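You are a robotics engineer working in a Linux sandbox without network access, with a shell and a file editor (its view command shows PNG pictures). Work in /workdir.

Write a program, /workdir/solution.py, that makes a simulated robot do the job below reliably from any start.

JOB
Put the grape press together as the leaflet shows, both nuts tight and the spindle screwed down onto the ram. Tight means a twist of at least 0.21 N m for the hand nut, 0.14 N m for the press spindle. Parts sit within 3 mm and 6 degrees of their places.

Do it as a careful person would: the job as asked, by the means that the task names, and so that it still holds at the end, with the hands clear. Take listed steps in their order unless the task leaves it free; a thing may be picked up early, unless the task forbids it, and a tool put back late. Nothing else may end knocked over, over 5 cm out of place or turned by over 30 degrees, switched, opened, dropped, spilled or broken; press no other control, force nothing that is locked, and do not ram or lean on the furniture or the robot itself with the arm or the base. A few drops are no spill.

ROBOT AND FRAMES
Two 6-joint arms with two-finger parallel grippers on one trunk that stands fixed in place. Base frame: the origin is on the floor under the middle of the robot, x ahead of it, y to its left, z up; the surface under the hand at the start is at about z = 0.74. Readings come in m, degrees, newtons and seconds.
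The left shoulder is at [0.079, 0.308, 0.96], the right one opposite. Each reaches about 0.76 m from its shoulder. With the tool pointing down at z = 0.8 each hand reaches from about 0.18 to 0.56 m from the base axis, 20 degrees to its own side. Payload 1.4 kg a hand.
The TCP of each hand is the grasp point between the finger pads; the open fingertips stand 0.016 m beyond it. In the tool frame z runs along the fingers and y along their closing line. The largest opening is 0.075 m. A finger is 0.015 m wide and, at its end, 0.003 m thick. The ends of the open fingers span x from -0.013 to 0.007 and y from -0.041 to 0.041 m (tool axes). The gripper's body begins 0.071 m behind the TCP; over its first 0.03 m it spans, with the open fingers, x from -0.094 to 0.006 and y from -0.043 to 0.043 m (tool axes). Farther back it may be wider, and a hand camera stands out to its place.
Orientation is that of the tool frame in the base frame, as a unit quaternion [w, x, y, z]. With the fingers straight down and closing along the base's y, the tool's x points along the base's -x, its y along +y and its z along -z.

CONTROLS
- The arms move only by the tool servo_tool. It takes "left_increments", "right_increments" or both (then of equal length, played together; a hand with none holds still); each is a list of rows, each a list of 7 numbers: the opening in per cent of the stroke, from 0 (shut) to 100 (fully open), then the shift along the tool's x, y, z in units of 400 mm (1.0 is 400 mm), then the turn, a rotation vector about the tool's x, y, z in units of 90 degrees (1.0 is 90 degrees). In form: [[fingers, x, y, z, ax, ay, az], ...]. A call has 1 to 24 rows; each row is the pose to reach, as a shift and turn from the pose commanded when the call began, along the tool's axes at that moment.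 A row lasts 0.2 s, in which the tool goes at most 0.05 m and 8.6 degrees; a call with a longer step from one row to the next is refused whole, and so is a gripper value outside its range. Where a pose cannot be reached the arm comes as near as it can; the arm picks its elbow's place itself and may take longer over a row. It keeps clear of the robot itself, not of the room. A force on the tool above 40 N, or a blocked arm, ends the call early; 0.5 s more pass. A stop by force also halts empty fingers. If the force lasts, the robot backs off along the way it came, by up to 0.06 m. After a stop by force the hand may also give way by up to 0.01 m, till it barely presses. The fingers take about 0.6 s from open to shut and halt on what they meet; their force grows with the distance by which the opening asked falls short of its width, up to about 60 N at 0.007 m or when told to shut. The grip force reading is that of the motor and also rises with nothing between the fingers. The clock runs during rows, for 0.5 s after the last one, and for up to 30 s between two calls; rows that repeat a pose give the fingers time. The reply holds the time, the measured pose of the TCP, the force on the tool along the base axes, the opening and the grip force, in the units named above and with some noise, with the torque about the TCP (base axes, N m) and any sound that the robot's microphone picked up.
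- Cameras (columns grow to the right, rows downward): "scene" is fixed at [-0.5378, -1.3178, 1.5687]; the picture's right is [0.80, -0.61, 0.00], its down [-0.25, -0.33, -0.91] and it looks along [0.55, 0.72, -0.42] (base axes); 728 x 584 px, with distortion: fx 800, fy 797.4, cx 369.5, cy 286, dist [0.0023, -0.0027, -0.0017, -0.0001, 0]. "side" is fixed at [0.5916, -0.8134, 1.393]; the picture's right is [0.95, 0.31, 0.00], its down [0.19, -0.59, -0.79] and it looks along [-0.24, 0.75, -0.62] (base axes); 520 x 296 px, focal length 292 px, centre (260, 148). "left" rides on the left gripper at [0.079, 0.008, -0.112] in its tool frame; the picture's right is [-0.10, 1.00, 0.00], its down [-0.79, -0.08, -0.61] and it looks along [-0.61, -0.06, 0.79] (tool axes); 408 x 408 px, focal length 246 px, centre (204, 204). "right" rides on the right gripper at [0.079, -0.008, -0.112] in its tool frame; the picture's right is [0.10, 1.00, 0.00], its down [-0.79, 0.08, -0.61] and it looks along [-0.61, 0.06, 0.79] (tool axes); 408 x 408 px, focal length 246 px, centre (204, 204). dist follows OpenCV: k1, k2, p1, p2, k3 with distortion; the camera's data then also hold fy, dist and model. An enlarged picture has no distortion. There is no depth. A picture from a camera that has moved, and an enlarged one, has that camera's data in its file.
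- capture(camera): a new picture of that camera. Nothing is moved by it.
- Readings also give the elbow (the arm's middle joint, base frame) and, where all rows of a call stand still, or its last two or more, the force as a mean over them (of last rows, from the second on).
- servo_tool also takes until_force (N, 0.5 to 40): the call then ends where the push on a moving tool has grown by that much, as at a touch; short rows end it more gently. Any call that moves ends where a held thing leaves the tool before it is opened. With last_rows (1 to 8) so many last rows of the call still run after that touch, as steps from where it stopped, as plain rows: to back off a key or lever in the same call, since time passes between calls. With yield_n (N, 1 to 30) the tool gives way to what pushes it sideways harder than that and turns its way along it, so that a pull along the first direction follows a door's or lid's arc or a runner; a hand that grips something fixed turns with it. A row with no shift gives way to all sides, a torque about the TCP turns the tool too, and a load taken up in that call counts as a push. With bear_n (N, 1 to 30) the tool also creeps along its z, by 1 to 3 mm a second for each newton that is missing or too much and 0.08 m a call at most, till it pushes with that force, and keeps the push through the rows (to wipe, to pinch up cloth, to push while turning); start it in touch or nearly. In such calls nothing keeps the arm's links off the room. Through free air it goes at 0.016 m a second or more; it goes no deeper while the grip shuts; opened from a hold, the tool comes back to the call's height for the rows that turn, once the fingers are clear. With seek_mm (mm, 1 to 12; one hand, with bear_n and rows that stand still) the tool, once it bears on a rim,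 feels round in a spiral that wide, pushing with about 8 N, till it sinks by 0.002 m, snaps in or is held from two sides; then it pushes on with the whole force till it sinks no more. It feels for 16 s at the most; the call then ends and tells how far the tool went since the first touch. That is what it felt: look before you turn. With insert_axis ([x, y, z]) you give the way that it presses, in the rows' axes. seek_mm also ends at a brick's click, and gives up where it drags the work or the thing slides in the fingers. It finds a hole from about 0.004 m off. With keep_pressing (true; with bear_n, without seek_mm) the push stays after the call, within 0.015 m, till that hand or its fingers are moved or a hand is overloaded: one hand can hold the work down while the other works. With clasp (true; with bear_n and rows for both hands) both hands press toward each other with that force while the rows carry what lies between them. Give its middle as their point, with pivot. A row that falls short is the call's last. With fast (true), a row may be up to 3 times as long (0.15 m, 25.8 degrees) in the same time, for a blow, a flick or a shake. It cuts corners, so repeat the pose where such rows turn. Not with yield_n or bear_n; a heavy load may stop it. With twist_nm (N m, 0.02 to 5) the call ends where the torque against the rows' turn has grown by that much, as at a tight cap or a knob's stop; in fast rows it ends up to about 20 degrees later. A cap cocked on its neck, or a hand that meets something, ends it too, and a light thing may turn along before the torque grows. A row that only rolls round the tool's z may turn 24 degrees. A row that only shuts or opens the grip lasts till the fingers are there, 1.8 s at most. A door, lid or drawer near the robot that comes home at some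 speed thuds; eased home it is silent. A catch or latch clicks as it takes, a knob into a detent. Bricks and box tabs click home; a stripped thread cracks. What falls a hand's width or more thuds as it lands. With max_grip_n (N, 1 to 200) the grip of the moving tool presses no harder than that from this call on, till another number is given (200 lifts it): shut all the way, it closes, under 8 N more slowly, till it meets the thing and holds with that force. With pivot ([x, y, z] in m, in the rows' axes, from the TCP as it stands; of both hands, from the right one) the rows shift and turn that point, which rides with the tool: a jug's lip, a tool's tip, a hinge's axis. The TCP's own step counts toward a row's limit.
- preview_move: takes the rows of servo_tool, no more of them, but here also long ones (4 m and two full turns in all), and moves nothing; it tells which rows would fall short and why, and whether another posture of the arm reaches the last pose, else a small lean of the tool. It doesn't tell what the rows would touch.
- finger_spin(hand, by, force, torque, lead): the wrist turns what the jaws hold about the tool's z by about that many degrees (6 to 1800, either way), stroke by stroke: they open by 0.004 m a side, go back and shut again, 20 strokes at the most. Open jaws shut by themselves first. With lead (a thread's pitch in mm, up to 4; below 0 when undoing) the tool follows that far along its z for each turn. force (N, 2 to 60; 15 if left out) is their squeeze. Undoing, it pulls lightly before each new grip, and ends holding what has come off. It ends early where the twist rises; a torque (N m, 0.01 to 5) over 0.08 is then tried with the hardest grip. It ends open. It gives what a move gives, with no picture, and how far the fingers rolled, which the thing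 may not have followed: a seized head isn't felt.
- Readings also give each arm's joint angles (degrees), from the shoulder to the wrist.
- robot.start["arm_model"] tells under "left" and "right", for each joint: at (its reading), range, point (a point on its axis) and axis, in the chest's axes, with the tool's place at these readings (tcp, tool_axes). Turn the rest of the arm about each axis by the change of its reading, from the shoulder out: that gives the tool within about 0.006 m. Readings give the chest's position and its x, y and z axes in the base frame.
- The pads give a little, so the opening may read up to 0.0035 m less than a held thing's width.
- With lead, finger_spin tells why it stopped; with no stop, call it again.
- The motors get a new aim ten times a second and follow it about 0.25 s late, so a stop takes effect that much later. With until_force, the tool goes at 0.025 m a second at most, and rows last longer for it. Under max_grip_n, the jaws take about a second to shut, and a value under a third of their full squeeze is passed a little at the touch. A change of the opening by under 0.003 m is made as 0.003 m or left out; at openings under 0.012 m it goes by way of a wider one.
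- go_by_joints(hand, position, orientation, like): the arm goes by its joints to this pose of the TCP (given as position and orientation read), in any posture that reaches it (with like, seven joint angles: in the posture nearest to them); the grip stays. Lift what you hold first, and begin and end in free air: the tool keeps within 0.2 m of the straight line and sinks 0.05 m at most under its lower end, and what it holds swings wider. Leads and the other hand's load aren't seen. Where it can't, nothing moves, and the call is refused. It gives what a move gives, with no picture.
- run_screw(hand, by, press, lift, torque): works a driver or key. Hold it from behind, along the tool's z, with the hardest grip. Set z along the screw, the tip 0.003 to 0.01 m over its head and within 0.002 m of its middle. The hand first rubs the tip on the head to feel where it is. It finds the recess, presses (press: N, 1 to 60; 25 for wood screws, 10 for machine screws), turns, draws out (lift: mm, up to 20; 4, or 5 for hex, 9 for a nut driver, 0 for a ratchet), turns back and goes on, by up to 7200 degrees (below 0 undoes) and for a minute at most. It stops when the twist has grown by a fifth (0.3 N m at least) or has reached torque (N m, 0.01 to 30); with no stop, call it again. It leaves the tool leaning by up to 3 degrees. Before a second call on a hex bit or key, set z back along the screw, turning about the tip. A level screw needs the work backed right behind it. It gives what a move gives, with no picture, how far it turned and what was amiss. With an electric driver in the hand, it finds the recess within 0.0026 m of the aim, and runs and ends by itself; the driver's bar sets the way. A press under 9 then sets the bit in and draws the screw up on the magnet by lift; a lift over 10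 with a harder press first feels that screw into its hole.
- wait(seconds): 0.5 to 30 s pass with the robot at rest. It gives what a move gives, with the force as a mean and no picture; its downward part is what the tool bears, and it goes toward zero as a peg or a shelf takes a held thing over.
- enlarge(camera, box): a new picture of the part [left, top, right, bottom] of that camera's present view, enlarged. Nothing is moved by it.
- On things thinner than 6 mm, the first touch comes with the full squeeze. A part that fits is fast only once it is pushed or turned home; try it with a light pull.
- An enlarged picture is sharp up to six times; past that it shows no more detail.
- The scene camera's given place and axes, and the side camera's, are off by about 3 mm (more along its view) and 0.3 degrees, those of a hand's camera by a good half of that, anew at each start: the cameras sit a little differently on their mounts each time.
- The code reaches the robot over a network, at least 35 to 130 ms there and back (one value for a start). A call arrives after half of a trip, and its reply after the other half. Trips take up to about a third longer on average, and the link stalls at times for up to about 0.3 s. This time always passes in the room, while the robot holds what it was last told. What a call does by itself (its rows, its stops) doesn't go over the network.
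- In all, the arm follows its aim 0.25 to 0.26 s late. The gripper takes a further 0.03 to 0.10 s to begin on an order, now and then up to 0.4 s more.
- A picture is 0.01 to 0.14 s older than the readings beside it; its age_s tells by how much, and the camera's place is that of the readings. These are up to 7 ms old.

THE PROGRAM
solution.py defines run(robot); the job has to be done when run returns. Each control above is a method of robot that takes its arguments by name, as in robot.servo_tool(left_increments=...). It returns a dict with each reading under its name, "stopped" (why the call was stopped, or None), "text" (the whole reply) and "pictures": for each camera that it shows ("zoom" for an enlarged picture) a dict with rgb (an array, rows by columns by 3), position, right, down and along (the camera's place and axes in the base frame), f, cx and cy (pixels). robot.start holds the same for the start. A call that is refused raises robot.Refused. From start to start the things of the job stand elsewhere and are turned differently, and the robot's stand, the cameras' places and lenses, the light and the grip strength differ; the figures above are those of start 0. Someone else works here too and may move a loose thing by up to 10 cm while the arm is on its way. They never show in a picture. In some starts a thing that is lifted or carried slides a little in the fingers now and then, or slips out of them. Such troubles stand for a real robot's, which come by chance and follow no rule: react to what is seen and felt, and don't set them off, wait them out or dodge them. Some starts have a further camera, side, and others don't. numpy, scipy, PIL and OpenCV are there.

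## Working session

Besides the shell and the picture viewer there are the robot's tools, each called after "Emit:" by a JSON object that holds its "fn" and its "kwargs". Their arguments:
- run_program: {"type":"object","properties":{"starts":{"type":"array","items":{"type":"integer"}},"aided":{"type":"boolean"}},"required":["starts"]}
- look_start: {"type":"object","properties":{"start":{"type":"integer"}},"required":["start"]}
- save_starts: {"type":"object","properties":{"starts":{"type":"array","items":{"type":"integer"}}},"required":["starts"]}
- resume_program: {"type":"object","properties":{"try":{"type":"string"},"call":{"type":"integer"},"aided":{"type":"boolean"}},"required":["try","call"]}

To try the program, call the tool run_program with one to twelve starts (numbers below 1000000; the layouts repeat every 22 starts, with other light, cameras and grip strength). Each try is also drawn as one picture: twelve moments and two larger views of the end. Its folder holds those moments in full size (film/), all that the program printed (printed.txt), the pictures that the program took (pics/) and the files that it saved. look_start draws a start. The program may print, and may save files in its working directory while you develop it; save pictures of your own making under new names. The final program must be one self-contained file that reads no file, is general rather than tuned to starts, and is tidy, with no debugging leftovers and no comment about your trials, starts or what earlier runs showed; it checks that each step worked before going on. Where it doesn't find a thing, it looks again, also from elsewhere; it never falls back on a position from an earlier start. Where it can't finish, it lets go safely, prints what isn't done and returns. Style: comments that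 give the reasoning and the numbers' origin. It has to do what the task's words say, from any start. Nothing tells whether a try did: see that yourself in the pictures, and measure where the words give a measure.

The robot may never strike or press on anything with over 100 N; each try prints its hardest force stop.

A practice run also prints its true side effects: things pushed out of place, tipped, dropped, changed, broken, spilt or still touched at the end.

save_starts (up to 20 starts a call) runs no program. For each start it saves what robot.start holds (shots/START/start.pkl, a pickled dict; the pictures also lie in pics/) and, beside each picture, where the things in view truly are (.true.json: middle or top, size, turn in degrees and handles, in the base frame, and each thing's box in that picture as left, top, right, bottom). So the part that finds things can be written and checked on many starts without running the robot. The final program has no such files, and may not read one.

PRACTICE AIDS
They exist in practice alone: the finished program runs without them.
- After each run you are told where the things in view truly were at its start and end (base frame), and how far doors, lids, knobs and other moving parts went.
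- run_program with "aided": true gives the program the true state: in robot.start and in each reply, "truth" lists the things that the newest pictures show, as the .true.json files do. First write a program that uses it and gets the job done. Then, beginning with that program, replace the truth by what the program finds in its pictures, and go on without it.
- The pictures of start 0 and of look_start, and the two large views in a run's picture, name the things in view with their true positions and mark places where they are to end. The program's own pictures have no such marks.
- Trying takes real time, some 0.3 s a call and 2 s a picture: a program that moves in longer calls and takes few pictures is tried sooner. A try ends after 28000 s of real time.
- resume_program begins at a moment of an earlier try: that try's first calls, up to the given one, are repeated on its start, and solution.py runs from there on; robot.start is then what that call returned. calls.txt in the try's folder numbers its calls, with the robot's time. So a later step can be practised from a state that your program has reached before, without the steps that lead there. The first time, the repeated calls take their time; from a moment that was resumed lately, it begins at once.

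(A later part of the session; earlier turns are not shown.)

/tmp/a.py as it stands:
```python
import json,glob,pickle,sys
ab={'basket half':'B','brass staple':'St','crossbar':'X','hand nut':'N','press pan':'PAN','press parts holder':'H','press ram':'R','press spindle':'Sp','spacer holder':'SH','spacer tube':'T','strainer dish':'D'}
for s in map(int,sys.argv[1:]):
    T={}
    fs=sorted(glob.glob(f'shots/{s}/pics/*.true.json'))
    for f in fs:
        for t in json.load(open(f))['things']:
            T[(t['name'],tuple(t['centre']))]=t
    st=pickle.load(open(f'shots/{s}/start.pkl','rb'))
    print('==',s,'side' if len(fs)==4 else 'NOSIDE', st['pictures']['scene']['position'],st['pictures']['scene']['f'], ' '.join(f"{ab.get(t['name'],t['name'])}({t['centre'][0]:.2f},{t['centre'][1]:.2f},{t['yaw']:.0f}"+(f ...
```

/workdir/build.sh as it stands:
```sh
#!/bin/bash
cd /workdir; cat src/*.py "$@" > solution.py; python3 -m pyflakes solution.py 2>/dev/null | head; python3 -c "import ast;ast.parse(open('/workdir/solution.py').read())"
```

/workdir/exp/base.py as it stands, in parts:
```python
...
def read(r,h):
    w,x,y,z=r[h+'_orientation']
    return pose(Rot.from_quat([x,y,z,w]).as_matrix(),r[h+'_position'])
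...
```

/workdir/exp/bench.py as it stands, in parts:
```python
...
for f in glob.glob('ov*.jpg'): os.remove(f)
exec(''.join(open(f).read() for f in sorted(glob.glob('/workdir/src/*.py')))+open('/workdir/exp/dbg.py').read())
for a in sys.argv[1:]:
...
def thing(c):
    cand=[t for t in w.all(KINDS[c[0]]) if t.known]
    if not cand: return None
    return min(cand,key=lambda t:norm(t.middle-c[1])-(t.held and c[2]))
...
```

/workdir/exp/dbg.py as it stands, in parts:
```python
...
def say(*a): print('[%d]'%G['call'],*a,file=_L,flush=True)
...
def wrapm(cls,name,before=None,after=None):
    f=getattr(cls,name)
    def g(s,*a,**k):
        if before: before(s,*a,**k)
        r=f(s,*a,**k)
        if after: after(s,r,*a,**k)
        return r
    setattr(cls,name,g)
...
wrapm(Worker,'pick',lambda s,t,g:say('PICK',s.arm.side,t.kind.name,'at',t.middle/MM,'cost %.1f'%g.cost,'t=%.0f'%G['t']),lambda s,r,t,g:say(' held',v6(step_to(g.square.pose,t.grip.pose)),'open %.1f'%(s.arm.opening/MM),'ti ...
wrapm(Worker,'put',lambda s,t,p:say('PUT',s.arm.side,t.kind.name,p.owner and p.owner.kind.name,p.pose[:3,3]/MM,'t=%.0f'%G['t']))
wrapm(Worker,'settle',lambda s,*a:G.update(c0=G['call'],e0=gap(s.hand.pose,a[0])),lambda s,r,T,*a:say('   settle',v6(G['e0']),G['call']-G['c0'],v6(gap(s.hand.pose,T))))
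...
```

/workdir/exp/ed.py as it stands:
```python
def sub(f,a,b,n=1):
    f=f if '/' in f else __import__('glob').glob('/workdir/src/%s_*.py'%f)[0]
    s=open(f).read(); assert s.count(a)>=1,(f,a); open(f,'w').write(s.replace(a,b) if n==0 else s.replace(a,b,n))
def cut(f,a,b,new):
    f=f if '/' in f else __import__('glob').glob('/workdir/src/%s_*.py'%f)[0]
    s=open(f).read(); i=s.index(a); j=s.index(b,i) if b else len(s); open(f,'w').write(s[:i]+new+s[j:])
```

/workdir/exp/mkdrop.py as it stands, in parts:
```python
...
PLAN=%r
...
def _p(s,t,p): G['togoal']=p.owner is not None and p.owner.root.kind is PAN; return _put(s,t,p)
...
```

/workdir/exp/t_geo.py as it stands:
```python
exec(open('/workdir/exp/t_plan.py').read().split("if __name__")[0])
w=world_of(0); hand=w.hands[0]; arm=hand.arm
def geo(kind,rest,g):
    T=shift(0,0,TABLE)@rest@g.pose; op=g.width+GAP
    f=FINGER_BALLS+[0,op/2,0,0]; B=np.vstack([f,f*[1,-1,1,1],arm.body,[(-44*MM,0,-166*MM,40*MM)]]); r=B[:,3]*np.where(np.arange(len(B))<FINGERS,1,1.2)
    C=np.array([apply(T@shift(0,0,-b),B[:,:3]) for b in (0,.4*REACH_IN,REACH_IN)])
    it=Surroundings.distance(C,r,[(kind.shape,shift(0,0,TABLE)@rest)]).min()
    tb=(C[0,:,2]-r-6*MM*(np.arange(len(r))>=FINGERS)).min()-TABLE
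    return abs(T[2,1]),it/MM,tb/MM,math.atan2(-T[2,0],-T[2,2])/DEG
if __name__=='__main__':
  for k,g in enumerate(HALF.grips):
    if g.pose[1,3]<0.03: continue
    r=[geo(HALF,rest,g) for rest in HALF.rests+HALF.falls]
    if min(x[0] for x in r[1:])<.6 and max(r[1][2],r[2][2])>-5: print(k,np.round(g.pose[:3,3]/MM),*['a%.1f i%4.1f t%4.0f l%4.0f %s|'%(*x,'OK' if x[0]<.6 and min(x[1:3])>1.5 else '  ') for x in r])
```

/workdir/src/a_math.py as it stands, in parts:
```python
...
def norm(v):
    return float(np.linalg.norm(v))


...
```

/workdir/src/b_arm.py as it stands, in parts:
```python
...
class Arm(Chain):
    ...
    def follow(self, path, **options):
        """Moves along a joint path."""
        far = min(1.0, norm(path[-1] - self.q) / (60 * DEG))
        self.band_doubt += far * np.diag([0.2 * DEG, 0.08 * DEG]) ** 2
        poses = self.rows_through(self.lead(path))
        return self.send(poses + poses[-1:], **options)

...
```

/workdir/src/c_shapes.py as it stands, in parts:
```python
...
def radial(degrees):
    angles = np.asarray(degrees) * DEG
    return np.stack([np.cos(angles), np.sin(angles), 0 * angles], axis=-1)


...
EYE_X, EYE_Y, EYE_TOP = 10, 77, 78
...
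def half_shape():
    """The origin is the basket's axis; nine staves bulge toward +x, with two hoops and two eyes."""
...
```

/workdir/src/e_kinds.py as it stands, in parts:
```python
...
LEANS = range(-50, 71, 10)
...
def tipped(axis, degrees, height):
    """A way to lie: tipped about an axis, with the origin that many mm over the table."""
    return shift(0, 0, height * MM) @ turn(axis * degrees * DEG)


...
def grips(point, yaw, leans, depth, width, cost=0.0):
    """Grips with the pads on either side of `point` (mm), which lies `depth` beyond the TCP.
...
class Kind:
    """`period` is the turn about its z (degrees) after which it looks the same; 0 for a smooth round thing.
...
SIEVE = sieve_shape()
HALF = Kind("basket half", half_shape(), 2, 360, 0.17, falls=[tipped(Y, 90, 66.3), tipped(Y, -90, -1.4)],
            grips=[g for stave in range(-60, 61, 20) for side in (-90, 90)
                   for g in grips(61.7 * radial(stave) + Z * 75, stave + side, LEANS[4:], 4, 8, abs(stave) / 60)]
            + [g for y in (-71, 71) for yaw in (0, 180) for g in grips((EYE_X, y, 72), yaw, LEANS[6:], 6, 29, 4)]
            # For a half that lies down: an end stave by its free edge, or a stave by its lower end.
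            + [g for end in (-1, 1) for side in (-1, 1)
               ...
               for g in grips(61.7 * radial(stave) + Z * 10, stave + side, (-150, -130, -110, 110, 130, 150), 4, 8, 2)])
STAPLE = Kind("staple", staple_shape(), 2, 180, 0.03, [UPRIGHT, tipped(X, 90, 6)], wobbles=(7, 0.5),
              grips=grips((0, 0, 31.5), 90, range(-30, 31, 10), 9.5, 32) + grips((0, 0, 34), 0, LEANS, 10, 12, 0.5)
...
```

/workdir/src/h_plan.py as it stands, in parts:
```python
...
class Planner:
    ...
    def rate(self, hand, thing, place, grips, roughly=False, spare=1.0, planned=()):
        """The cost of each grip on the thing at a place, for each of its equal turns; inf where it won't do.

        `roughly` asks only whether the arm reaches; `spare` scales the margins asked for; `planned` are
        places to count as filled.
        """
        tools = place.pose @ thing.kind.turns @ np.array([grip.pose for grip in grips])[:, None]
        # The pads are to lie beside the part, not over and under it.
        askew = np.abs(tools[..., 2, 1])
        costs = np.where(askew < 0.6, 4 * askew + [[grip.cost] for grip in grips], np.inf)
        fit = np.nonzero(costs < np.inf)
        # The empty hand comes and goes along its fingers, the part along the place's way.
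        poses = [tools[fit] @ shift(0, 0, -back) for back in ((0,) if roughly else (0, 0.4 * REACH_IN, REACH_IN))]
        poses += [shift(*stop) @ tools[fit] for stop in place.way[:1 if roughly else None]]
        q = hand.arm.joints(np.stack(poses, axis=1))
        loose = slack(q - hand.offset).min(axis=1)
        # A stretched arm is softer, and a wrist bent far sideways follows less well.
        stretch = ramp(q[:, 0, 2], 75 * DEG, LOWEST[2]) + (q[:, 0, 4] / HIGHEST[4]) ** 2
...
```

```bash
cd /workdir; for f in runs/*/; do s=$(find $f -name say.txt | head -1); [ -n "$s" ] && grep -H "LOSE" $s | cut -c1-110; done | tail -60; for f in runs/0[12]*/; do s=$(find $f -name say.txt | head -1); [ -n "$s" ] && grep -H "fallen basket" $s | cut -c1-220; done | tail; cat exp/mkdrop.py
```

```text
runs/024_start5/say.txt:[608] LOSE crossbar [406.2 -14.  834.3]
runs/024_start6/say.txt:[78] LOSE strainer dish [303.9 450.1 782. ]
runs/024_start6/say.txt:[1030] LOSE spindle [ 572.9 -211.9  853. ]
runs/024_start6/say.txt:[1254] LOSE spindle [493.2 228.5 942. ]
runs/024_start6/say.txt:[1287] LOSE spindle [499.4 241.9 912.6]
runs/025_start1/say.txt:[151] LOSE basket half [476.9 404.  782.1]
runs/025_start1/say.txt:[189] LOSE basket half [493.6 394.8 881.5]
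runs/025_start2/say.txt:[99] LOSE strainer dish [398.1 405.7 748.5]
runs/025_start2/say.txt:[1044] LOSE nut [673.8 -35.2 748.9]
runs/025_start2/say.txt:[1052] LOSE nut [671.  -41.4 748.9]
runs/025_start2/say.txt:[1060] LOSE nut [670.9 -40.3 748.9]
runs/025_start2/say.txt:[1073] LOSE nut [670.1 -40.4 749.8]
runs/025_start2/say.txt:[1083] LOSE nut [670.4 -40.7 748.9]
runs/025_start2/say.txt:[1091] LOSE nut [670.1 -41.2 748.9]
runs/025_start2/say.txt:[1099] LOSE nut [670.2 -40.9 748.9]
runs/025_start2/say.txt:[1107] LOSE nut [670.5 -40.7 748.9]
runs/025_start2/say.txt:[1115] LOSE nut [670.  -41.1 748.9]
runs/025_start2/say.txt:[1123] LOSE nut [668.4 -41.6 748.9]
runs/025_start3/say.txt:[73] LOSE strainer dish [406.3 325.3 795.4]
runs/025_start3/say.txt:[184] LOSE basket half [655.  513.1 782.3]
runs/025_start3/say.txt:[191] LOSE staple [796.8 496.5 746. ]
runs/025_start3/say.txt:[559] LOSE crossbar [331.8  92.6 751.1]
runs/025_start3/say.txt:[567] LOSE crossbar [331.7  94.4 751.1]
runs/025_start3/say.txt:[587] LOSE crossbar [345.7  93.5 810.9]
runs/025_start3/say.txt:[1060] LOSE spindle [440.3 269.1 860.6]
runs/025_start9/say.txt:[306] LOSE staple [397.1 144.3 759.6]
runs/026_start4/say.txt:[343] LOSE ram [ 411.9 -219.   790.2]
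runs/026_start8/say.txt:[291] LOSE staple [ 485.9 -313.   758.6]
runs/027_start12/say.txt:[67] LOSE strainer dish [254.4 360.3 824.8]
runs/027_start12/say.txt:[88] LOSE strainer dish [414.9 151.8 838.6]
runs/027_start13/say.txt:[77] LOSE strainer dish [331.8 218.8 775.3]
runs/027_start13/say.txt:[101] LOSE strainer dish [470.2  75.6 890.1]
runs/027_start13/say.txt:[308] LOSE ram [ 358.  -310.9  790.1]
runs/027_start13/say.txt:[417] LOSE ram [ 358.  -311.1  790.1]
runs/027_start13/say.txt:[547] LOSE leaflet [ 719.1 -123.8  787.8]
runs/027_start13/say.txt:[557] LOSE ram [ 358.6 -311.5  790.1]
runs/028_start16/say.txt:[319] LOSE staple [ 349.1 -442.7  758.3]
runs/028_start16/say.txt:[485] LOSE ram [388.8 -66.2 905.2]
runs/028_start16/say.txt:[670] LOSE crossbar [363.5 -92.3 911.9]
runs/028_start16/say.txt:[736] LOSE nut [ 394.  -171.9  788.4]
runs/028_start16/say.txt:[953] LOSE nut [ 346.1 -153.8  744.7]
runs/028_start17/say.txt:[291] LOSE spindle [266.  -97.8 758.3]
runs/028_start17/say.txt:[291] LOSE staple [ 211.3 -117.   758.8]
runs/028_start17/say.txt:[972] LOSE spindle [ 264.1 -100.   756. ]
runs/028_start17/say.txt:[972] LOSE staple [ 212.3 -118.1  759.3]
runs/028_start17/say.txt:[985] LOSE staple [ 214.3 -114.   754. ]
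runs/028_start17/say.txt:[997] LOSE staple [ 210.7 -118.8  761.7]
runs/028_start17/say.txt:[1007] LOSE spindle [ 265.8 -100.6  757.8]
runs/028_start17/say.txt:[1007] LOSE staple [ 215.1 -114.1  761.9]
runs/028_start17/say.txt:[1020] LOSE spindle [266.3 -99.8 755.3]
runs/028_start17/say.txt:[1020] LOSE staple [ 210.9 -118.6  761.9]
runs/028_start17/say.txt:[1033] LOSE staple [ 213.8 -114.8  754. ]
runs/028_start17/say.txt:[1043] LOSE spindle [ 265.7 -101.4  758. ]
runs/028_start17/say.txt:[1043] LOSE staple [ 210.7 -119.5  762.6]
runs/028_start17/say.txt:[1086] LOSE staple [ 211.9 -119.6  760.7]
runs/028_start17/say.txt:[1098] LOSE staple [ 186.9 -123.7  757.2]
runs/028_start17/say.txt:[1124] LOSE staple [ 198.7 -115.6  750.5]
runs/028_start36/say.txt:[85] LOSE strainer dish [395.7 -32.8 808.1]
runs/028_start36/say.txt:[198] LOSE basket half [463.8  22.9 848.1]
runs/028_start36/say.txt:[264] LOSE basket half [465.6 -35.7 889.7]
runs/028_start36/say.txt:[203]   fallen basket half 195s (508, 40, 777, 90) (509, 37, 776, 89) (502, 38, 782, 85) true (639, 151, 782, 0) (528, 33, 773, 90)
runs/028_start36/say.txt:[268]   fallen basket half 173s (482, 48, 808, 53) (487, 46, 807, 129) (495, 41, 801, 104) true (426, -20, 780, 90) (529, 35, 773, 90)
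# mkdrop.py START:kinds ... -> exp/drop.py, which lets these kinds of parts fall once, late in their carry
import sys,pickle
plan={}
for a in sys.argv[1:]:
    s,k=a.split(':'); st=pickle.load(open('/workdir/shots/%s/start.pkl'%s,'rb')); plan[tuple(round(x,2) for x in list(st['left_position'])+list(st['right_position']))]=k.split(',')
open('/workdir/exp/drop.py','w').write('''
PLAN=%r
_tv=Worker.travel; _put=Worker.put; DROPPED=[]
def _p(s,t,p): G['togoal']=p.owner is not None and p.owner.root.kind is PAN; return _put(s,t,p)
Worker.put=_p
def _t(s,q):
    st=s.world.robot.start; me=np.r_[st['left_position'],st['right_position']]; kinds=PLAN[min(PLAN,key=lambda k:norm(me-k))]; t=s.held
    if not(t and G.pop('togoal',0) and any(k in t.kind.name for k in kinds) and t not in DROPPED): return _tv(s,q)
    DROPPED.append(t); s.parked=False; rng=np.random.default_rng(int(abs(me).sum()*1e4)+len(DROPPED))
    way=[s.hand.q]+Surroundings(s.world,s.hand).path(q,max(s.arm.opening,s.arm.width),t)
    cum=np.r_[0,np.cumsum(lengths(np.diff(s.arm.tool(np.array(way))[:,:3,3],axis=0)))]; at=max(0.01,cum[-1]-rng.uniform(0.02,0.2))
    for v in [w for w,c in zip(way,cum) if 0<c<at]+[np.array([np.interp(at,cum,c) for c in np.array(way).T])]: s.arm.follow([v-s.hand.offset],0.7)
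    say('DROP',t.kind.name,t.middle/MM,'of',np.round(cum[-1]/MM),np.round(at/MM)); print('DROP',G['call'],t.kind.name)
    s.arm.fingers(s.arm.opening+14*MM); s.world.robot.wait(seconds=1); raise Trouble('dropped')
Worker.travel=_t
'''%plan)
print(plan)
```

```bash
cd /workdir; export OMP_NUM_THREADS=1 OPENBLAS_NUM_THREADS=1; timeout 500 python3 exp/t_fall.py HALF 1 4 0 3 4
```

```text
0 50s FAIL(594,212,y-104) FAIL(524,261,y-32) FAIL(566,254,y11) 20 |
3 26s FAIL(589,322,y23) 17 11 15* |
4 22s 16 12 15 9 |
```

```bash
cd /workdir; export OMP_NUM_THREADS=1 OPENBLAS_NUM_THREADS=1; cat > /tmp/g2.py <<'E'
exec(open('/workdir/exp/t_geo.py').read().split("if __name__")[0])
for stave in (0,20,40):
  for side in (-90,90):
    for z,leans in ((75,(-10,0,10,20,30,40,50)),(10,(180,-160,160,-140,140))):
      for l,g in zip(leans,grips(61.7*radial(stave)+Z*z,stave+side,leans,4,8)):
        r=[geo(HALF,rest,g) for rest in HALF.rests+HALF.falls]
        b=max((min(geo(HALF,HALF.falls[1],m)[1:3]),round(m.cost,1)) for m in g.makeshifts) if r[2][2]>-25 and r[2][2]<2 else ''
        if r[2][2]>-25: print(stave,side,z,l,'a%.1f i%4.1f t%4.0f'%r[2][:3],b)
E
python3 /tmp/g2.py
```

```text
Traceback (most recent call last):
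  File "/tmp/g2.py", line 1, in <module>
    exec(open('/workdir/exp/t_geo.py').read().split("if __name__")[0])
    ~~~~^^^^^^^^^^^^^^^^^^^^^^^^^^^^^^^^^^^^^^^^^^^^^^^^^^^^^^^^^^^^^^
  File "<string>", line 1
    exec(open('/workdir/exp/t_plan.py').read().split("
                                                     ^
SyntaxError: unterminated string literal (detected at line 1)
```

```bash
cd /workdir; export OMP_NUM_THREADS=1 OPENBLAS_NUM_THREADS=1; sed -i '1s/.*/exec(open("\/workdir\/exp\/t_geo.py").read().split("\\nif __name__")[0])/' /tmp/g2.py; python3 /tmp/g2.py
```

```text
0 -90 75 -10 a1.0 i 1.2 t  -6 (np.float64(1.9801518631926365), 2.8)
0 -90 75 0 a1.0 i 2.6 t  -6 (np.float64(2.927863103904917), 1.6)
0 -90 75 10 a1.0 i 4.3 t  -6 (np.float64(3.1429739955859977), 1.7)
0 -90 75 20 a1.0 i 4.6 t  -6 (np.float64(2.5236455099691946), 2.6)
0 -90 75 30 a1.0 i 4.6 t  -6 (np.float64(2.4749501495295885), 3.8)
0 -90 75 40 a1.0 i 3.6 t  -6 (np.float64(2.572726224903054), 3.9)
0 -90 75 50 a1.0 i 1.9 t  -6 (np.float64(1.2933313023301605), 6.6)
0 -90 10 180 a1.0 i 2.6 t  -6 (np.float64(2.927863103904917), 2.5)
0 -90 10 -160 a1.0 i 4.6 t  -6 (np.float64(2.5236455099691946), 6.0)
0 -90 10 160 a1.0 i-2.5 t  -6 (np.float64(1.6558598430998188), 6.5)
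0 -90 10 -140 a1.0 i 3.6 t  -6 (np.float64(2.572726224903054), 7.1)
0 -90 10 140 a1.0 i-8.8 t  -6 (np.float64(-4.2004757341655985), 5.2)
0 90 75 -10 a1.0 i 1.2 t  -6 (np.float64(1.9801518631926365), 2.8)
0 90 75 0 a1.0 i 2.6 t  -6 (np.float64(2.927863103904917), 1.6)
0 90 75 10 a1.0 i 4.3 t  -6 (np.float64(3.1429739955859977), 1.7)
0 90 75 20 a1.0 i 4.6 t  -6 (np.float64(2.5236455099691946), 2.6)
0 90 75 30 a1.0 i 4.6 t  -6 (np.float64(2.4749501495295885), 3.8)
0 90 75 40 a1.0 i 3.6 t  -6 (np.float64(2.572726224903054), 3.9)
0 90 75 50 a1.0 i 1.9 t  -6 (np.float64(1.2933313023301605), 6.6)
0 90 10 180 a1.0 i 2.6 t  -6 (np.float64(2.927863103904917), 2.5)
0 90 10 -160 a1.0 i 4.6 t  -6 (np.float64(2.5236455099691946), 6.0)
0 90 10 160 a1.0 i-2.5 t  -6 (np.float64(1.6558598430998188), 6.5)
0 90 10 -140 a1.0 i 3.6 t  -6 (np.float64(2.572726224903054), 7.1)
0 90 10 140 a1.0 i-8.8 t  -6 (np.float64(-4.2004757341655985), 5.2)
20 -90 75 -10 a0.9 i 1.2 t   0 (np.float64(2.5526972211949612), 4.7)
20 -90 75 0 a0.9 i 2.6 t  -5 (np.float64(2.9278631039049863), 1.6)
20 -90 75 10 a0.9 i 4.3 t  -9 (np.float64(3.1429739955860114), 1.7)
20 -90 75 20 a0.9 i 4.6 t -14 (np.float64(2.5236455099691737), 2.6)
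20 -90 75 30 a0.9 i 4.6 t -19 (np.float64(1.5206435994255125), 5.2)
20 -90 75 40 a0.9 i 3.6 t -23 (np.float64(0.5834190480807464), 6.0)
20 -90 10 -160 a0.9 i 4.6 t -24 (np.float64(1.993896716411989), 7.9)
20 -90 10 -140 a0.9 i 3.6 t -11 (np.float64(2.86216054483115), 6.2)
20 90 75 20 a0.9 i 4.6 t -24 (np.float64(1.993896716411989), 4.5)
20 90 75 30 a0.9 i 4.6 t -17 (np.float64(2.639428008356386), 2.9)
20 90 75 40 a0.9 i 3.6 t -11 (np.float64(2.86216054483115), 3.0)
20 90 75 50 a0.9 i 1.9 t  -4 (np.float64(3.0756488342584074), 3.1)
20 90 10 180 a0.9 i 2.6 t  -5 (np.float64(2.9278631039049863), 2.5)
20 90 10 -160 a0.9 i 4.6 t -16 (np.float64(2.5236455099691737), 6.0)
20 90 10 160 a0.9 i-2.5 t   5 
20 90 10 -140 a0.9 i 3.6 t -24 (np.float64(-0.1742473539202427), 9.2)
20 90 10 140 a0.9 i-8.8 t  12 
40 -90 75 -10 a0.8 i 1.2 t -11 (np.float64(2.5526972211949075), 4.7)
40 -90 10 -140 a0.8 i 3.6 t -18 (np.float64(2.5727262249030676), 7.1)
40 90 75 40 a0.8 i 3.6 t -18 (np.float64(2.5727262249030676), 3.9)
40 90 75 50 a0.8 i 1.9 t  -5 (np.float64(3.0756488342584074), 3.1)
40 90 10 160 a0.8 i-2.5 t  -8 (np.float64(3.5422906253931408), 3.5)
40 90 10 140 a0.8 i-8.8 t  26 
```

```bash
cd /workdir; export OMP_NUM_THREADS=1 OPENBLAS_NUM_THREADS=1; cat > /tmp/g2.py <<'E'
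exec(open("/workdir/exp/t_geo.py").read().split("\nif __name__")[0])
R=[]
for stave in (20,40,60):
  for side in (-90,90):
    for l in range(-60,81,5):
      for z in (75,78,81):
        g=grips(61.7*radial(stave)+Z*z,stave+side,[l],6,8)[0]; r=geo(HALF,HALF.falls[1],g)
        R.append((round(min(r[1]*2,r[2]),1),stave,side,l,z,np.round(r,1)))
for r in sorted(R,key=lambda r:-r[0])[:24]: print(*r)
E
python3 /tmp/g2.py
```

```text
5.1 40 90 60 81 [  0.8   2.6   8.8 -30. ]
5.1 60 90 60 81 [  0.5   2.6   9.9 -30. ]
3.5 20 -90 -20 81 [ 0.9  1.7  4.8 70. ]
3.5 40 -90 -20 81 [ 0.8  1.7  5.2 70. ]
3.2 20 90 60 81 [  0.9   2.6   3.2 -30. ]
2.5 20 -90 -15 78 [ 0.9  1.6  2.5 75. ]
2.5 20 -90 -15 81 [ 0.9  3.   2.5 75. ]
2.5 40 90 55 78 [  0.8   2.2   2.5 -35. ]
2.5 40 90 55 81 [  0.8   3.5   2.5 -35. ]
2.3 20 90 65 81 [  0.9   1.1   6.4 -25. ]
2.3 40 90 65 81 [  0.8   1.1  14.9 -25. ]
2.3 60 90 65 81 [  0.5   1.1  14.1 -25. ]
1.8 20 -90 -25 81 [ 0.9  0.9  6.9 65. ]
1.8 40 -90 -25 81 [ 0.8  0.9 13.6 65. ]
1.6 20 90 60 78 [  0.9   0.8   3.2 -30. ]
1.6 40 90 60 78 [  0.8   0.8   8.8 -30. ]
1.6 60 90 60 78 [  0.5   0.8   9.9 -30. ]
1.5 60 90 55 78 [  0.5   2.2   1.5 -35. ]
1.5 60 90 55 81 [  0.5   3.5   1.5 -35. ]
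1.3 40 90 55 75 [  0.8   0.6   2.5 -35. ]
1.3 60 90 55 75 [  0.5   0.6   1.5 -35. ]
1.2 20 -90 -20 78 [ 0.9  0.6  4.8 70. ]
1.2 40 -90 -20 78 [ 0.8  0.6  5.2 70. ]
0.8 20 -90 -15 75 [ 0.9  0.4  2.5 75. ]
```

```bash
cd /workdir; export OMP_NUM_THREADS=1 OPENBLAS_NUM_THREADS=1; python3 - <<'E'
exec(open('exp/ed.py').read())
cut('e','HALF = Kind(','STAPLE = Kind(','''HALF = Kind("basket half", half_shape(), 2, 360, 0.17, falls=[tipped(Y, 90, 66.3), tipped(Y, -90, -1.4)], wobbles=(0, 2, 2),
            grips=[g for stave in range(-60, 61, 20) for side in (-90, 90)
                   for g in grips(61.7 * radial(stave) + Z * 75, stave + side, LEANS[4:10], 4, 8, abs(stave) / 60)]
            + [g for y in (-71, 71) for yaw in (0, 180) for g in grips((EYE_X, y, 72), yaw, LEANS[6:], 6, 29, 4)]
            # For a half that lies down: an end stave by its free edge, or a stave by the very end of it.
            + [g for end in (-1, 1) for side, leans in ((-end, (-60, -90, -120)), (end, (90, 120)))
               for g in grips(61.7 * radial(80 * end) + Z * 38, 80 * end - 90 * side, leans, 9, 8, 2)]
            + [g for stave in (-60, -40, 40, 60) for side in (-90, 90) for z, lean in ((81, 60), (4, -120))
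               for g in grips(61.7 * radial(stave) + Z * z, stave + side, [lean], 6, 8, 2)])
''')
sub('h','''        # The pads are to lie beside the part, not over and under it.
        askew = np.abs(tools[..., 2, 1])
        costs = np.where(askew < 0.6,''','''        # The pads are to lie beside the part, not over and under it; only a half's wall stands that far off the table.
        askew = np.abs(tools[..., 2, 1])
        costs = np.where(askew < (0.8 if thing.kind is HALF else 0.6),''')
E
./build.sh exp/dbg.py; python3 exp/t_geo.py | tail -32 | grep OK; (timeout 560 python3 exp/t_fall.py HALF 1,2 3 0 3 > /tmp/f1.txt 2>&1 &  timeout 560 python3 exp/t_fall.py HALF 1,2 3 4 7 > /tmp/f2.txt 2>&1; wait); cat /tmp/f1.txt /tmp/f2.txt
```

```text
100 [ 7. 71. 77.] a0.0 i 3.5 t  61 l  30 OK| a0.0 i 3.5 t   2 l -60 OK| a0.0 i 3.5 t-152 l 120   |
101 [ 6. 71. 77.] a0.0 i 3.3 t  61 l  40 OK| a0.0 i 3.3 t  19 l -50 OK| a0.0 i 3.3 t-162 l 130   |
102 [ 5. 71. 76.] a0.0 i 3.1 t  62 l  50 OK| a0.0 i 3.1 t  37 l -40 OK| a0.0 i 3.1 t-167 l 140   |
103 [ 5. 71. 75.] a0.0 i 3.0 t  38 l  60 OK| a0.0 i 3.0 t  45 l -30 OK| a0.0 i 3.0 t-172 l 150   |
104 [ 4. 71. 74.] a0.0 i 3.1 t  12 l  70 OK| a0.0 i 3.1 t  45 l -20 OK| a0.0 i 3.1 t-192 l 160   |
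117 [ 3. 62. 42.] a0.0 i 4.0 t -15 l -60   | a0.2 i 4.0 t  45 l  30 OK| a0.2 i 4.0 t-216 l-150   |
118 [ 2. 62. 38.] a0.0 i 4.3 t -68 l -90   | a0.2 i 4.3 t  47 l   0 OK| a0.2 i 4.3 t-217 l-180   |
119 [ 3. 62. 33.] a0.0 i 3.5 t-142 l-120   | a0.2 i 3.5 t  45 l -30 OK| a0.2 i 3.5 t-172 l 150   |
120 [ 2. 62. 38.] a0.0 i 4.3 t -71 l  90   | a0.2 i 4.3 t  47 l   0 OK| a0.2 i 4.3 t-217 l 180   |
121 [ 3. 62. 33.] a0.0 i 4.0 t-124 l 120   | a0.2 i 4.0 t  45 l  30 OK| a0.2 i 4.0 t-216 l-150   |
134 [26. 56. 84.] a0.0 i 2.6 t  47 l  60 OK| a0.5 i 2.6 t  16 l -30 OK| a0.5 i 2.6 t-134 l 150   |
135 [35. 51.  1.] a0.0 i 2.6 t-174 l-120   | a0.5 i 2.6 t-128 l 150   | a0.5 i 2.6 t  10 l -30 OK|
136 [35. 51. 84.] a0.0 i 2.6 t  47 l  60 OK| a0.5 i 2.6 t-128 l 150   | a0.5 i 2.6 t  10 l -30 OK|
137 [26. 56.  1.] a0.0 i 2.6 t-174 l-120   | a0.5 i 2.6 t  16 l -30 OK| a0.5 i 2.6 t-134 l 150   |
0 43s 24 27 26 | FAIL(612,224,y49) 21 26 |
3 30s 23 17 11 | FAIL(580,340,y12 take) 19 FAIL(580,322,y53 take) |
4 34s 15 12 15 | 21 17 18 |
7 24s 23 11 16 | 15 20 18 |
```

```bash
cd /workdir; export OMP_NUM_THREADS=1 OPENBLAS_NUM_THREADS=1; sed -i 's/stave + side, LEANS\[4:10\], 4, 8/stave + side, LEANS[4:11], 4, 8/' src/e_kinds.py; python3 - <<'E'
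s=open('/workdir/exp/mkdrop.py').read()
s=s.replace("s.arm.follow([v-s.hand.offset],0.7)","s.arm.follow(np.linspace(s.hand.q,v,8)[1:]-s.hand.offset)").replace("def _p(s,t,p):","def _p(s,t,p,*a):").replace("return _put(s,t,p)","return _put(s,t,p,*a)").replace("kinds=PLAN[min(PLAN,key=lambda k:norm(me-k))]","kinds=next((v for k,v in PLAN.items() if norm(me-k)<.02),[])")
open('/workdir/exp/mkdrop.py','w').write(s)
s=open('/workdir/exp/dbg.py').read()
s=s.replace("wrapm(Worker,'put',lambda s,t,p:say(","wrapm(Worker,'put',lambda s,t,p,*a:say(")
open('/workdir/exp/dbg.py','w').write(s)
E
./build.sh exp/dbg.py; (timeout 500 python3 exp/t_plan.py 0 15 > /tmp/f1.txt 2>&1 &  timeout 500 python3 exp/t_plan.py 18 19 > /tmp/f2.txt 2>&1; wait); cat /tmp/f1.txt /tmp/f2.txt; python3 /tmp/a.py 15 16 17 18 19 | cut -c1-400
```

```text
0 10s DIS:l0/3.0 HAL:l30/2.6 HAL:l30/2.5 STA:r40/2.8 STA:r20/2.6 RAM:r30/0.7 TUB:l30/0.8 TUB:l40/2.8 CRO:l30/0.9 NUT:l50/1.2 [l20,150] NUT:r20/0.6 [r30,135] SPI:r70/3.1 [l40,120] 
15 10s DIS:l0/2.8 HAL:l10/1.8 HAL:l30/5.7>l10 STA:l0/1.2 STA:l20/2.1 RAM:l0/0.0 TUB:l20/0.8 TUB:FAIL CRO:l0/0.0 NUT:l0/0.4 [l0,180] NUT:r50/1.0 [l-20,180] SPI:l50/2.4 [l10,180] 
18 7s DIS:l0/2.8 HAL:l30/2.5 HAL:l10/2.3 STA:r-10/2.3 STA:r40/2.6 RAM:r20/0.5 TUB:l30/0.9 TUB:l30/0.8 CRO:r40/2.3 NUT:l50/1.5 [l40,135] NUT:r10/0.2 [l10,180] SPI:r40/1.0 [l30,135] 
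19 27s DIS:l0/3.0 HAL:l30/2.7 HAL:l40/9.1>l30 STA:r40/2.5 STA:r20/2.6 RAM:r30/0.6 TUB:l30/0.8 TUB:l50/3.3 CRO:r30/1.1 NUT:r40/1.7 [l30,135] NUT:r20/0.6 [r20,135] SPI:r47m/10.5 [r50,120] 
== 15 side [ 0.855  -0.5392  1.1138] 619.5 B(0.17,0.81,0) B(0.26,0.64,-77) St(0.49,0.11,-39) St(0.56,0.11,-87) X(0.36,0.11,-69) N(0.55,0.42,-125) N(0.57,0.05,-38) press leaflet(0.53,0.68,-41) PAN(0.26,0.35,-140) H(0.54,0.30,-45) R(0.45,0.22,138) Sp(0.40,0.53,96,t73,z0.757) T(-0.08,0.57,-21) T(-0.05,0.63,-21) D(0.09,0.50,132)
== 16 side [ 0.0999 -0.8892  1.0735] 643.0 B(0.46,0.45,-146) B(0.47,0.24,81) St(0.23,-0.33,14) St(0.34,-0.44,25) X(0.22,-0.12,100) N(0.40,-0.35,-108) N(0.61,-0.13,146) PAN(0.47,0.05,-11) H(0.49,-0.22,-90) R(0.37,-0.16,100) Sp(0.32,-0.34,42,t73,z0.757) SH(0.27,0.43,-101) T(0.24,0.44,-101) T(0.30,0.42,-101) D(0.27,0.29,-103)
== 17 side [ 0.6934 -0.8085  1.247 ] 660.6 B(0.46,0.46,90) B(0.48,0.37,98) St(0.20,-0.11,93) St(0.59,-0.03,44) X(0.37,-0.33,85) N(0.45,-0.31,160) N(0.71,-0.15,69) PAN(0.37,0.15,-86) H(0.49,-0.12,-90) R(0.35,-0.11,-86) Sp(0.25,-0.09,46,t73,z0.757) SH(0.40,0.56,-106) T(0.36,0.57,-106) T(0.43,0.55,-106) D(0.28,0.42,107)
== 18 side [ 0.0581 -0.9433  1.1864] 678.4 B(0.46,0.36,97) B(0.48,0.26,91) St(0.22,-0.17,144) St(0.59,-0.32,147) X(0.24,-0.38,-94) N(0.34,-0.36,63) N(0.36,-0.27,60) PAN(0.41,0.06,-160) H(0.49,-0.22,-90) R(0.36,-0.17,163) Sp(0.42,-0.48,31,t73,z0.757) SH(0.42,0.49,-96) T(0.38,0.49,-96) T(0.45,0.48,-96) D(0.28,0.30,-177)
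== 19 side [-8.0000e-04 -1.3127e+00  1.3326e+00] 800.0 B(0.51,0.19,88) B(0.66,0.34,171) St(0.31,-0.12,139) St(0.56,-0.42,0) X(0.34,-0.46,-77) N(0.46,-0.39,-150) N(0.55,-0.46,-58) PAN(0.48,-0.02,-92) H(0.55,-0.29,-89) R(0.32,-0.23,-146) Sp(0.50,-0.30,-2,t73,z0.756) SH(0.37,0.41,-105) T(0.33,0.42,-105) T(0.40,0.40,-105) D(0.32,0.23,-119)
```

Emit:
{"fn": "run_program", "kwargs": {"starts": [15,17,18,19], "aided": true}}

```text
start 15: the program ran to its end; ended at 2107 s after 1282 calls; force stops 2, the hardest at 40 N; side effects: none; picture: runs/033_start15/film.png
truly, at the start (base frame, m): press pan middle [0.257, 0.35, 0.825], turned -140.0 degrees; strainer dish middle [0.092, 0.502, 0.748], turned 132.0 degrees; basket half middle [0.26, 0.639, 0.782], turned -77.0 degrees; basket half middle [0.171, 0.814, 0.782], turned 0.0 degrees; brass staple middle [0.494, 0.108, 0.759], turned -39.0 degrees; spacer tube middle [-0.079, 0.566, 0.812], turned -21.0 degrees; brass staple middle [0.559, 0.114, 0.759], turned -87.0 degrees; spacer tube middle [-0.053, 0.631, 0.812], turned -21.0 degrees; press ram middle [0.445, 0.217, 0.79], turned 138.0 degrees; crossbar middle [0.364, 0.107, 0.751], turned -69.0 degrees; hand nut middle [0.574, 0.05, 0.749], turned -38.0 degrees; hand nut middle [0.552, 0.422, 0.749], turned -125.0 degrees; press spindle middle [0.404, 0.527, 0.757], turned 96.0 degrees; press parts holder middle [0.541, 0.301, 0.76], turned -45.0 degrees; press leaflet middle [0.525, 0.68, 0.873], turned -41.0 degrees
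truly, at the end (base frame, m): press pan middle [0.26, 0.36, 0.825], turned -143.0 degrees; strainer dish middle [0.27, 0.348, 0.761], turned -27.0 degrees; basket half middle [0.245, 0.329, 0.795], turned -144.0 degrees; basket half middle [0.295, 0.368, 0.795], turned 36.0 degrees; brass staple middle [0.316, 0.287, 0.828], turned 39.0 degrees; spacer tube middle [0.348, 0.408, 0.809], turned -166.0 degrees; brass staple middle [0.224, 0.41, 0.828], turned -140.0 degrees; spacer tube middle [0.188, 0.288, 0.809], turned 118.0 degrees; press ram middle [0.267, 0.35, 0.806], turned 33.0 degrees; crossbar middle [0.267, 0.348, 0.877], turned 37.0 degrees; hand nut middle [0.188, 0.288, 0.897], turned -34.0 degrees; hand nut middle [0.348, 0.409, 0.897], turned 48.0 degrees; press spindle middle [0.267, 0.348, 0.897], turned -115.0 degrees; spacer holder middle [-0.066, 0.599, 0.765], turned -21.0 degrees
T95 the left arm was stopped: stopped in row 3 (left hand): the force on the tool passed its limit at 40 N (the readings are from after the stop); the commanded pose is now the measured one
T117 the left arm was stopped: stopped in row 3 (left hand): the force on the tool passed its limit at 40 N (the readings are from after the stop); the commanded pose is now the measured one
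T253 a part has been pushed out of its place
The press is put together, with the nuts and the spindle tight.
calls 1282 real 2158 cpu 324 sim 2107

start 17: the program ran to its end; ended at 2077 s after 1195 calls; force stops 0; side effects: none; picture: runs/033_start17/film.png
truly, at the start (base frame, m): press pan middle [0.37, 0.149, 0.825], turned -86.0 degrees; strainer dish middle [0.276, 0.421, 0.748], turned 107.0 degrees; basket half middle [0.478, 0.369, 0.782], turned 98.0 degrees; basket half middle [0.46, 0.462, 0.782], turned 90.0 degrees; brass staple middle [0.589, -0.033, 0.759], turned 44.0 degrees; spacer tube middle [0.365, 0.572, 0.812], turned -106.0 degrees; brass staple middle [0.2, -0.109, 0.759], turned 93.0 degrees; spacer tube middle [0.432, 0.552, 0.812], turned -106.0 degrees; press ram middle [0.346, -0.114, 0.79], turned -86.0 degrees; crossbar middle [0.366, -0.334, 0.751], turned 85.0 degrees; hand nut middle [0.453, -0.313, 0.749], turned 160.0 degrees; hand nut middle [0.71, -0.149, 0.749], turned 69.0 degrees; press spindle middle [0.254, -0.09, 0.757], turned 46.0 degrees; press parts holder middle [0.495, -0.12, 0.76], turned -90.0 degrees; spacer holder middle [0.398, 0.562, 0.765], turned -106.0 degrees
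truly, at the end (base frame, m): press pan middle [0.37, 0.149, 0.825], turned -86.0 degrees; strainer dish middle [0.385, 0.15, 0.761], turned -155.0 degrees; basket half middle [0.385, 0.118, 0.795], turned -86.0 degrees; basket half middle [0.383, 0.182, 0.795], turned 93.0 degrees; brass staple middle [0.461, 0.154, 0.828], turned 89.0 degrees; spacer tube middle [0.391, 0.051, 0.809], turned -134.0 degrees; brass staple middle [0.309, 0.145, 0.828], turned -91.0 degrees; spacer tube middle [0.378, 0.25, 0.809], turned -149.0 degrees; press ram middle [0.384, 0.151, 0.806], turned -53.0 degrees; crossbar middle [0.384, 0.15, 0.877], turned -86.0 degrees; hand nut middle [0.391, 0.05, 0.897], turned -112.0 degrees; hand nut middle [0.377, 0.25, 0.897], turned 75.0 degrees; press spindle middle [0.384, 0.15, 0.897], turned 24.0 degrees; spacer holder middle [0.398, 0.562, 0.765], turned -106.0 degrees
T63 the left arm was stopped: stopped in row 6 (left hand): the held thing left the tool; the commanded pose is now the measured one
T228 the left arm was stopped: stopped in row 6 (left hand): the held thing left the tool; the commanded pose is now the measured one
T553 the crossbar isn't seen where it should be
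T622 the left arm was stopped: stopped in row 6 (left hand): the held thing left the tool; the commanded pose is now the measured one
T692 the right arm was stopped: stopped in row 8 (right hand): the held thing left the tool; the commanded pose is now the measured one
The press is put together, with the nuts and the spindle tight.
calls 1195 real 2255 cpu 490 sim 2077

start 18: the program ran to its end; ended at 1880 s after 1171 calls; force stops 0; side effects: none; picture: runs/033_start18/film.png
truly, at the start (base frame, m): press pan middle [0.412, 0.061, 0.825], turned -160.0 degrees; strainer dish middle [0.277, 0.296, 0.748], turned -177.0 degrees; basket half middle [0.476, 0.255, 0.782], turned 91.0 degrees; basket half middle [0.464, 0.363, 0.782], turned 97.0 degrees; brass staple middle [0.586, -0.324, 0.759], turned 147.0 degrees; spacer tube middle [0.381, 0.492, 0.812], turned -96.0 degrees; brass staple middle [0.221, -0.168, 0.759], turned 144.0 degrees; spacer tube middle [0.451, 0.484, 0.812], turned -96.0 degrees; press ram middle [0.363, -0.169, 0.79], turned 163.0 degrees; crossbar middle [0.236, -0.379, 0.751], turned -94.0 degrees; hand nut middle [0.358, -0.273, 0.749], turned 60.0 degrees; hand nut middle [0.338, -0.358, 0.749], turned 63.0 degrees; press spindle middle [0.419, -0.477, 0.757], turned 31.0 degrees; spacer holder middle [0.416, 0.488, 0.765], turned -96.0 degrees; press parts holder middle [0.495, -0.22, 0.76], turned -90.0 degrees
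truly, at the end (base frame, m): press pan middle [0.412, 0.061, 0.825], turned -160.0 degrees; strainer dish middle [0.419, 0.049, 0.761], turned -150.0 degrees; basket half middle [0.387, 0.038, 0.795], turned -160.0 degrees; basket half middle [0.448, 0.058, 0.795], turned 19.0 degrees; brass staple middle [0.391, 0.12, 0.828], turned -163.0 degrees; spacer tube middle [0.511, 0.081, 0.809], turned -149.0 degrees; brass staple middle [0.442, -0.023, 0.828], turned 17.0 degrees; spacer tube middle [0.323, 0.015, 0.809], turned -168.0 degrees; press ram middle [0.417, 0.048, 0.806], turned -165.0 degrees; crossbar middle [0.416, 0.048, 0.877], turned 20.0 degrees; hand nut middle [0.511, 0.081, 0.897], turned 62.0 degrees; hand nut middle [0.323, 0.014, 0.897], turned 39.0 degrees; press spindle middle [0.416, 0.048, 0.897], turned 51.0 degrees; spacer holder middle [0.416, 0.488, 0.765], turned -96.0 degrees
T578 something has been moved
The press is put together, with the nuts and the spindle tight.
calls 1171 real 1900 cpu 209 sim 1880

start 19: the program ran to its end; ended at 1330 s after 631 calls; force stops 0; side effects: none; picture: runs/033_start19/film.png
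truly, at the start (base frame, m): press pan middle [0.478, -0.02, 0.825], turned -92.0 degrees; strainer dish middle [0.315, 0.231, 0.748], turned -119.0 degrees; basket half middle [0.51, 0.187, 0.782], turned 88.0 degrees; basket half middle [0.66, 0.342, 0.782], turned 171.0 degrees; brass staple middle [0.565, -0.416, 0.759], turned 0.0 degrees; spacer tube middle [0.334, 0.416, 0.812], turned -105.0 degrees; brass staple middle [0.313, -0.124, 0.759], turned 139.0 degrees; spacer tube middle [0.401, 0.397, 0.812], turned -105.0 degrees; press ram middle [0.323, -0.234, 0.79], turned -146.0 degrees; crossbar middle [0.339, -0.457, 0.751], turned -77.0 degrees; hand nut middle [0.458, -0.39, 0.749], turned -150.0 degrees; hand nut middle [0.55, -0.462, 0.749], turned -58.0 degrees; press spindle middle [0.502, -0.304, 0.756], turned -2.0 degrees; spacer holder middle [0.367, 0.407, 0.765], turned -105.0 degrees; press parts holder middle [0.547, -0.289, 0.76], turned -89.0 degrees
truly, at the end (base frame, m): press pan middle [0.478, -0.02, 0.825], turned -92.0 degrees; strainer dish middle [0.493, -0.021, 0.761], turned 178.0 degrees; basket half middle [0.491, -0.053, 0.795], turned -92.0 degrees; basket half middle [0.494, 0.015, 0.795], turned 85.0 degrees; brass staple middle [0.565, -0.416, 0.759], turned 0.0 degrees; spacer tube middle [0.334, 0.416, 0.812], turned -105.0 degrees; brass staple middle [0.567, -0.023, 0.828], turned 87.0 degrees; spacer tube middle [0.401, 0.397, 0.812], turned -105.0 degrees; press ram middle [0.364, -0.296, 0.79], turned -144.0 degrees; crossbar middle [0.339, -0.457, 0.751], turned -77.0 degrees; hand nut middle [0.458, -0.39, 0.749], turned -150.0 degrees; hand nut middle [0.55, -0.462, 0.749], turned -58.0 degrees;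 press spindle middle [0.502, -0.304, 0.756], turned -2.0 degrees; spacer holder middle [0.367, 0.407, 0.765], turned -105.0 degrees
T116 the basket half isn't seen where it should be
T188 the basket half isn't seen where it should be
T229 the left arm was stopped: stopped in row 8 (left hand): the held thing left the tool; the commanded pose is now the measured one
T469 the fingers didn't shut on the staple as they should
T487 the fingers didn't shut on the staple as they should
T505 the fingers didn't shut on the staple as they should
T515 something has been moved
T522 the staple isn't seen where it should be
T551 the fingers didn't shut on the staple as they should
T560 the staple isn't seen where it should be
T581 the staple isn't seen where it should be
T618 the fingers didn't shut on the staple as they should
T629 something has been moved
Not done: basket half, staple, ram, spacer tube, spacer tube, crossbar, nut, nut, spindle; something has been moved.
calls 631 real 1414 cpu 641 sim 1330
```

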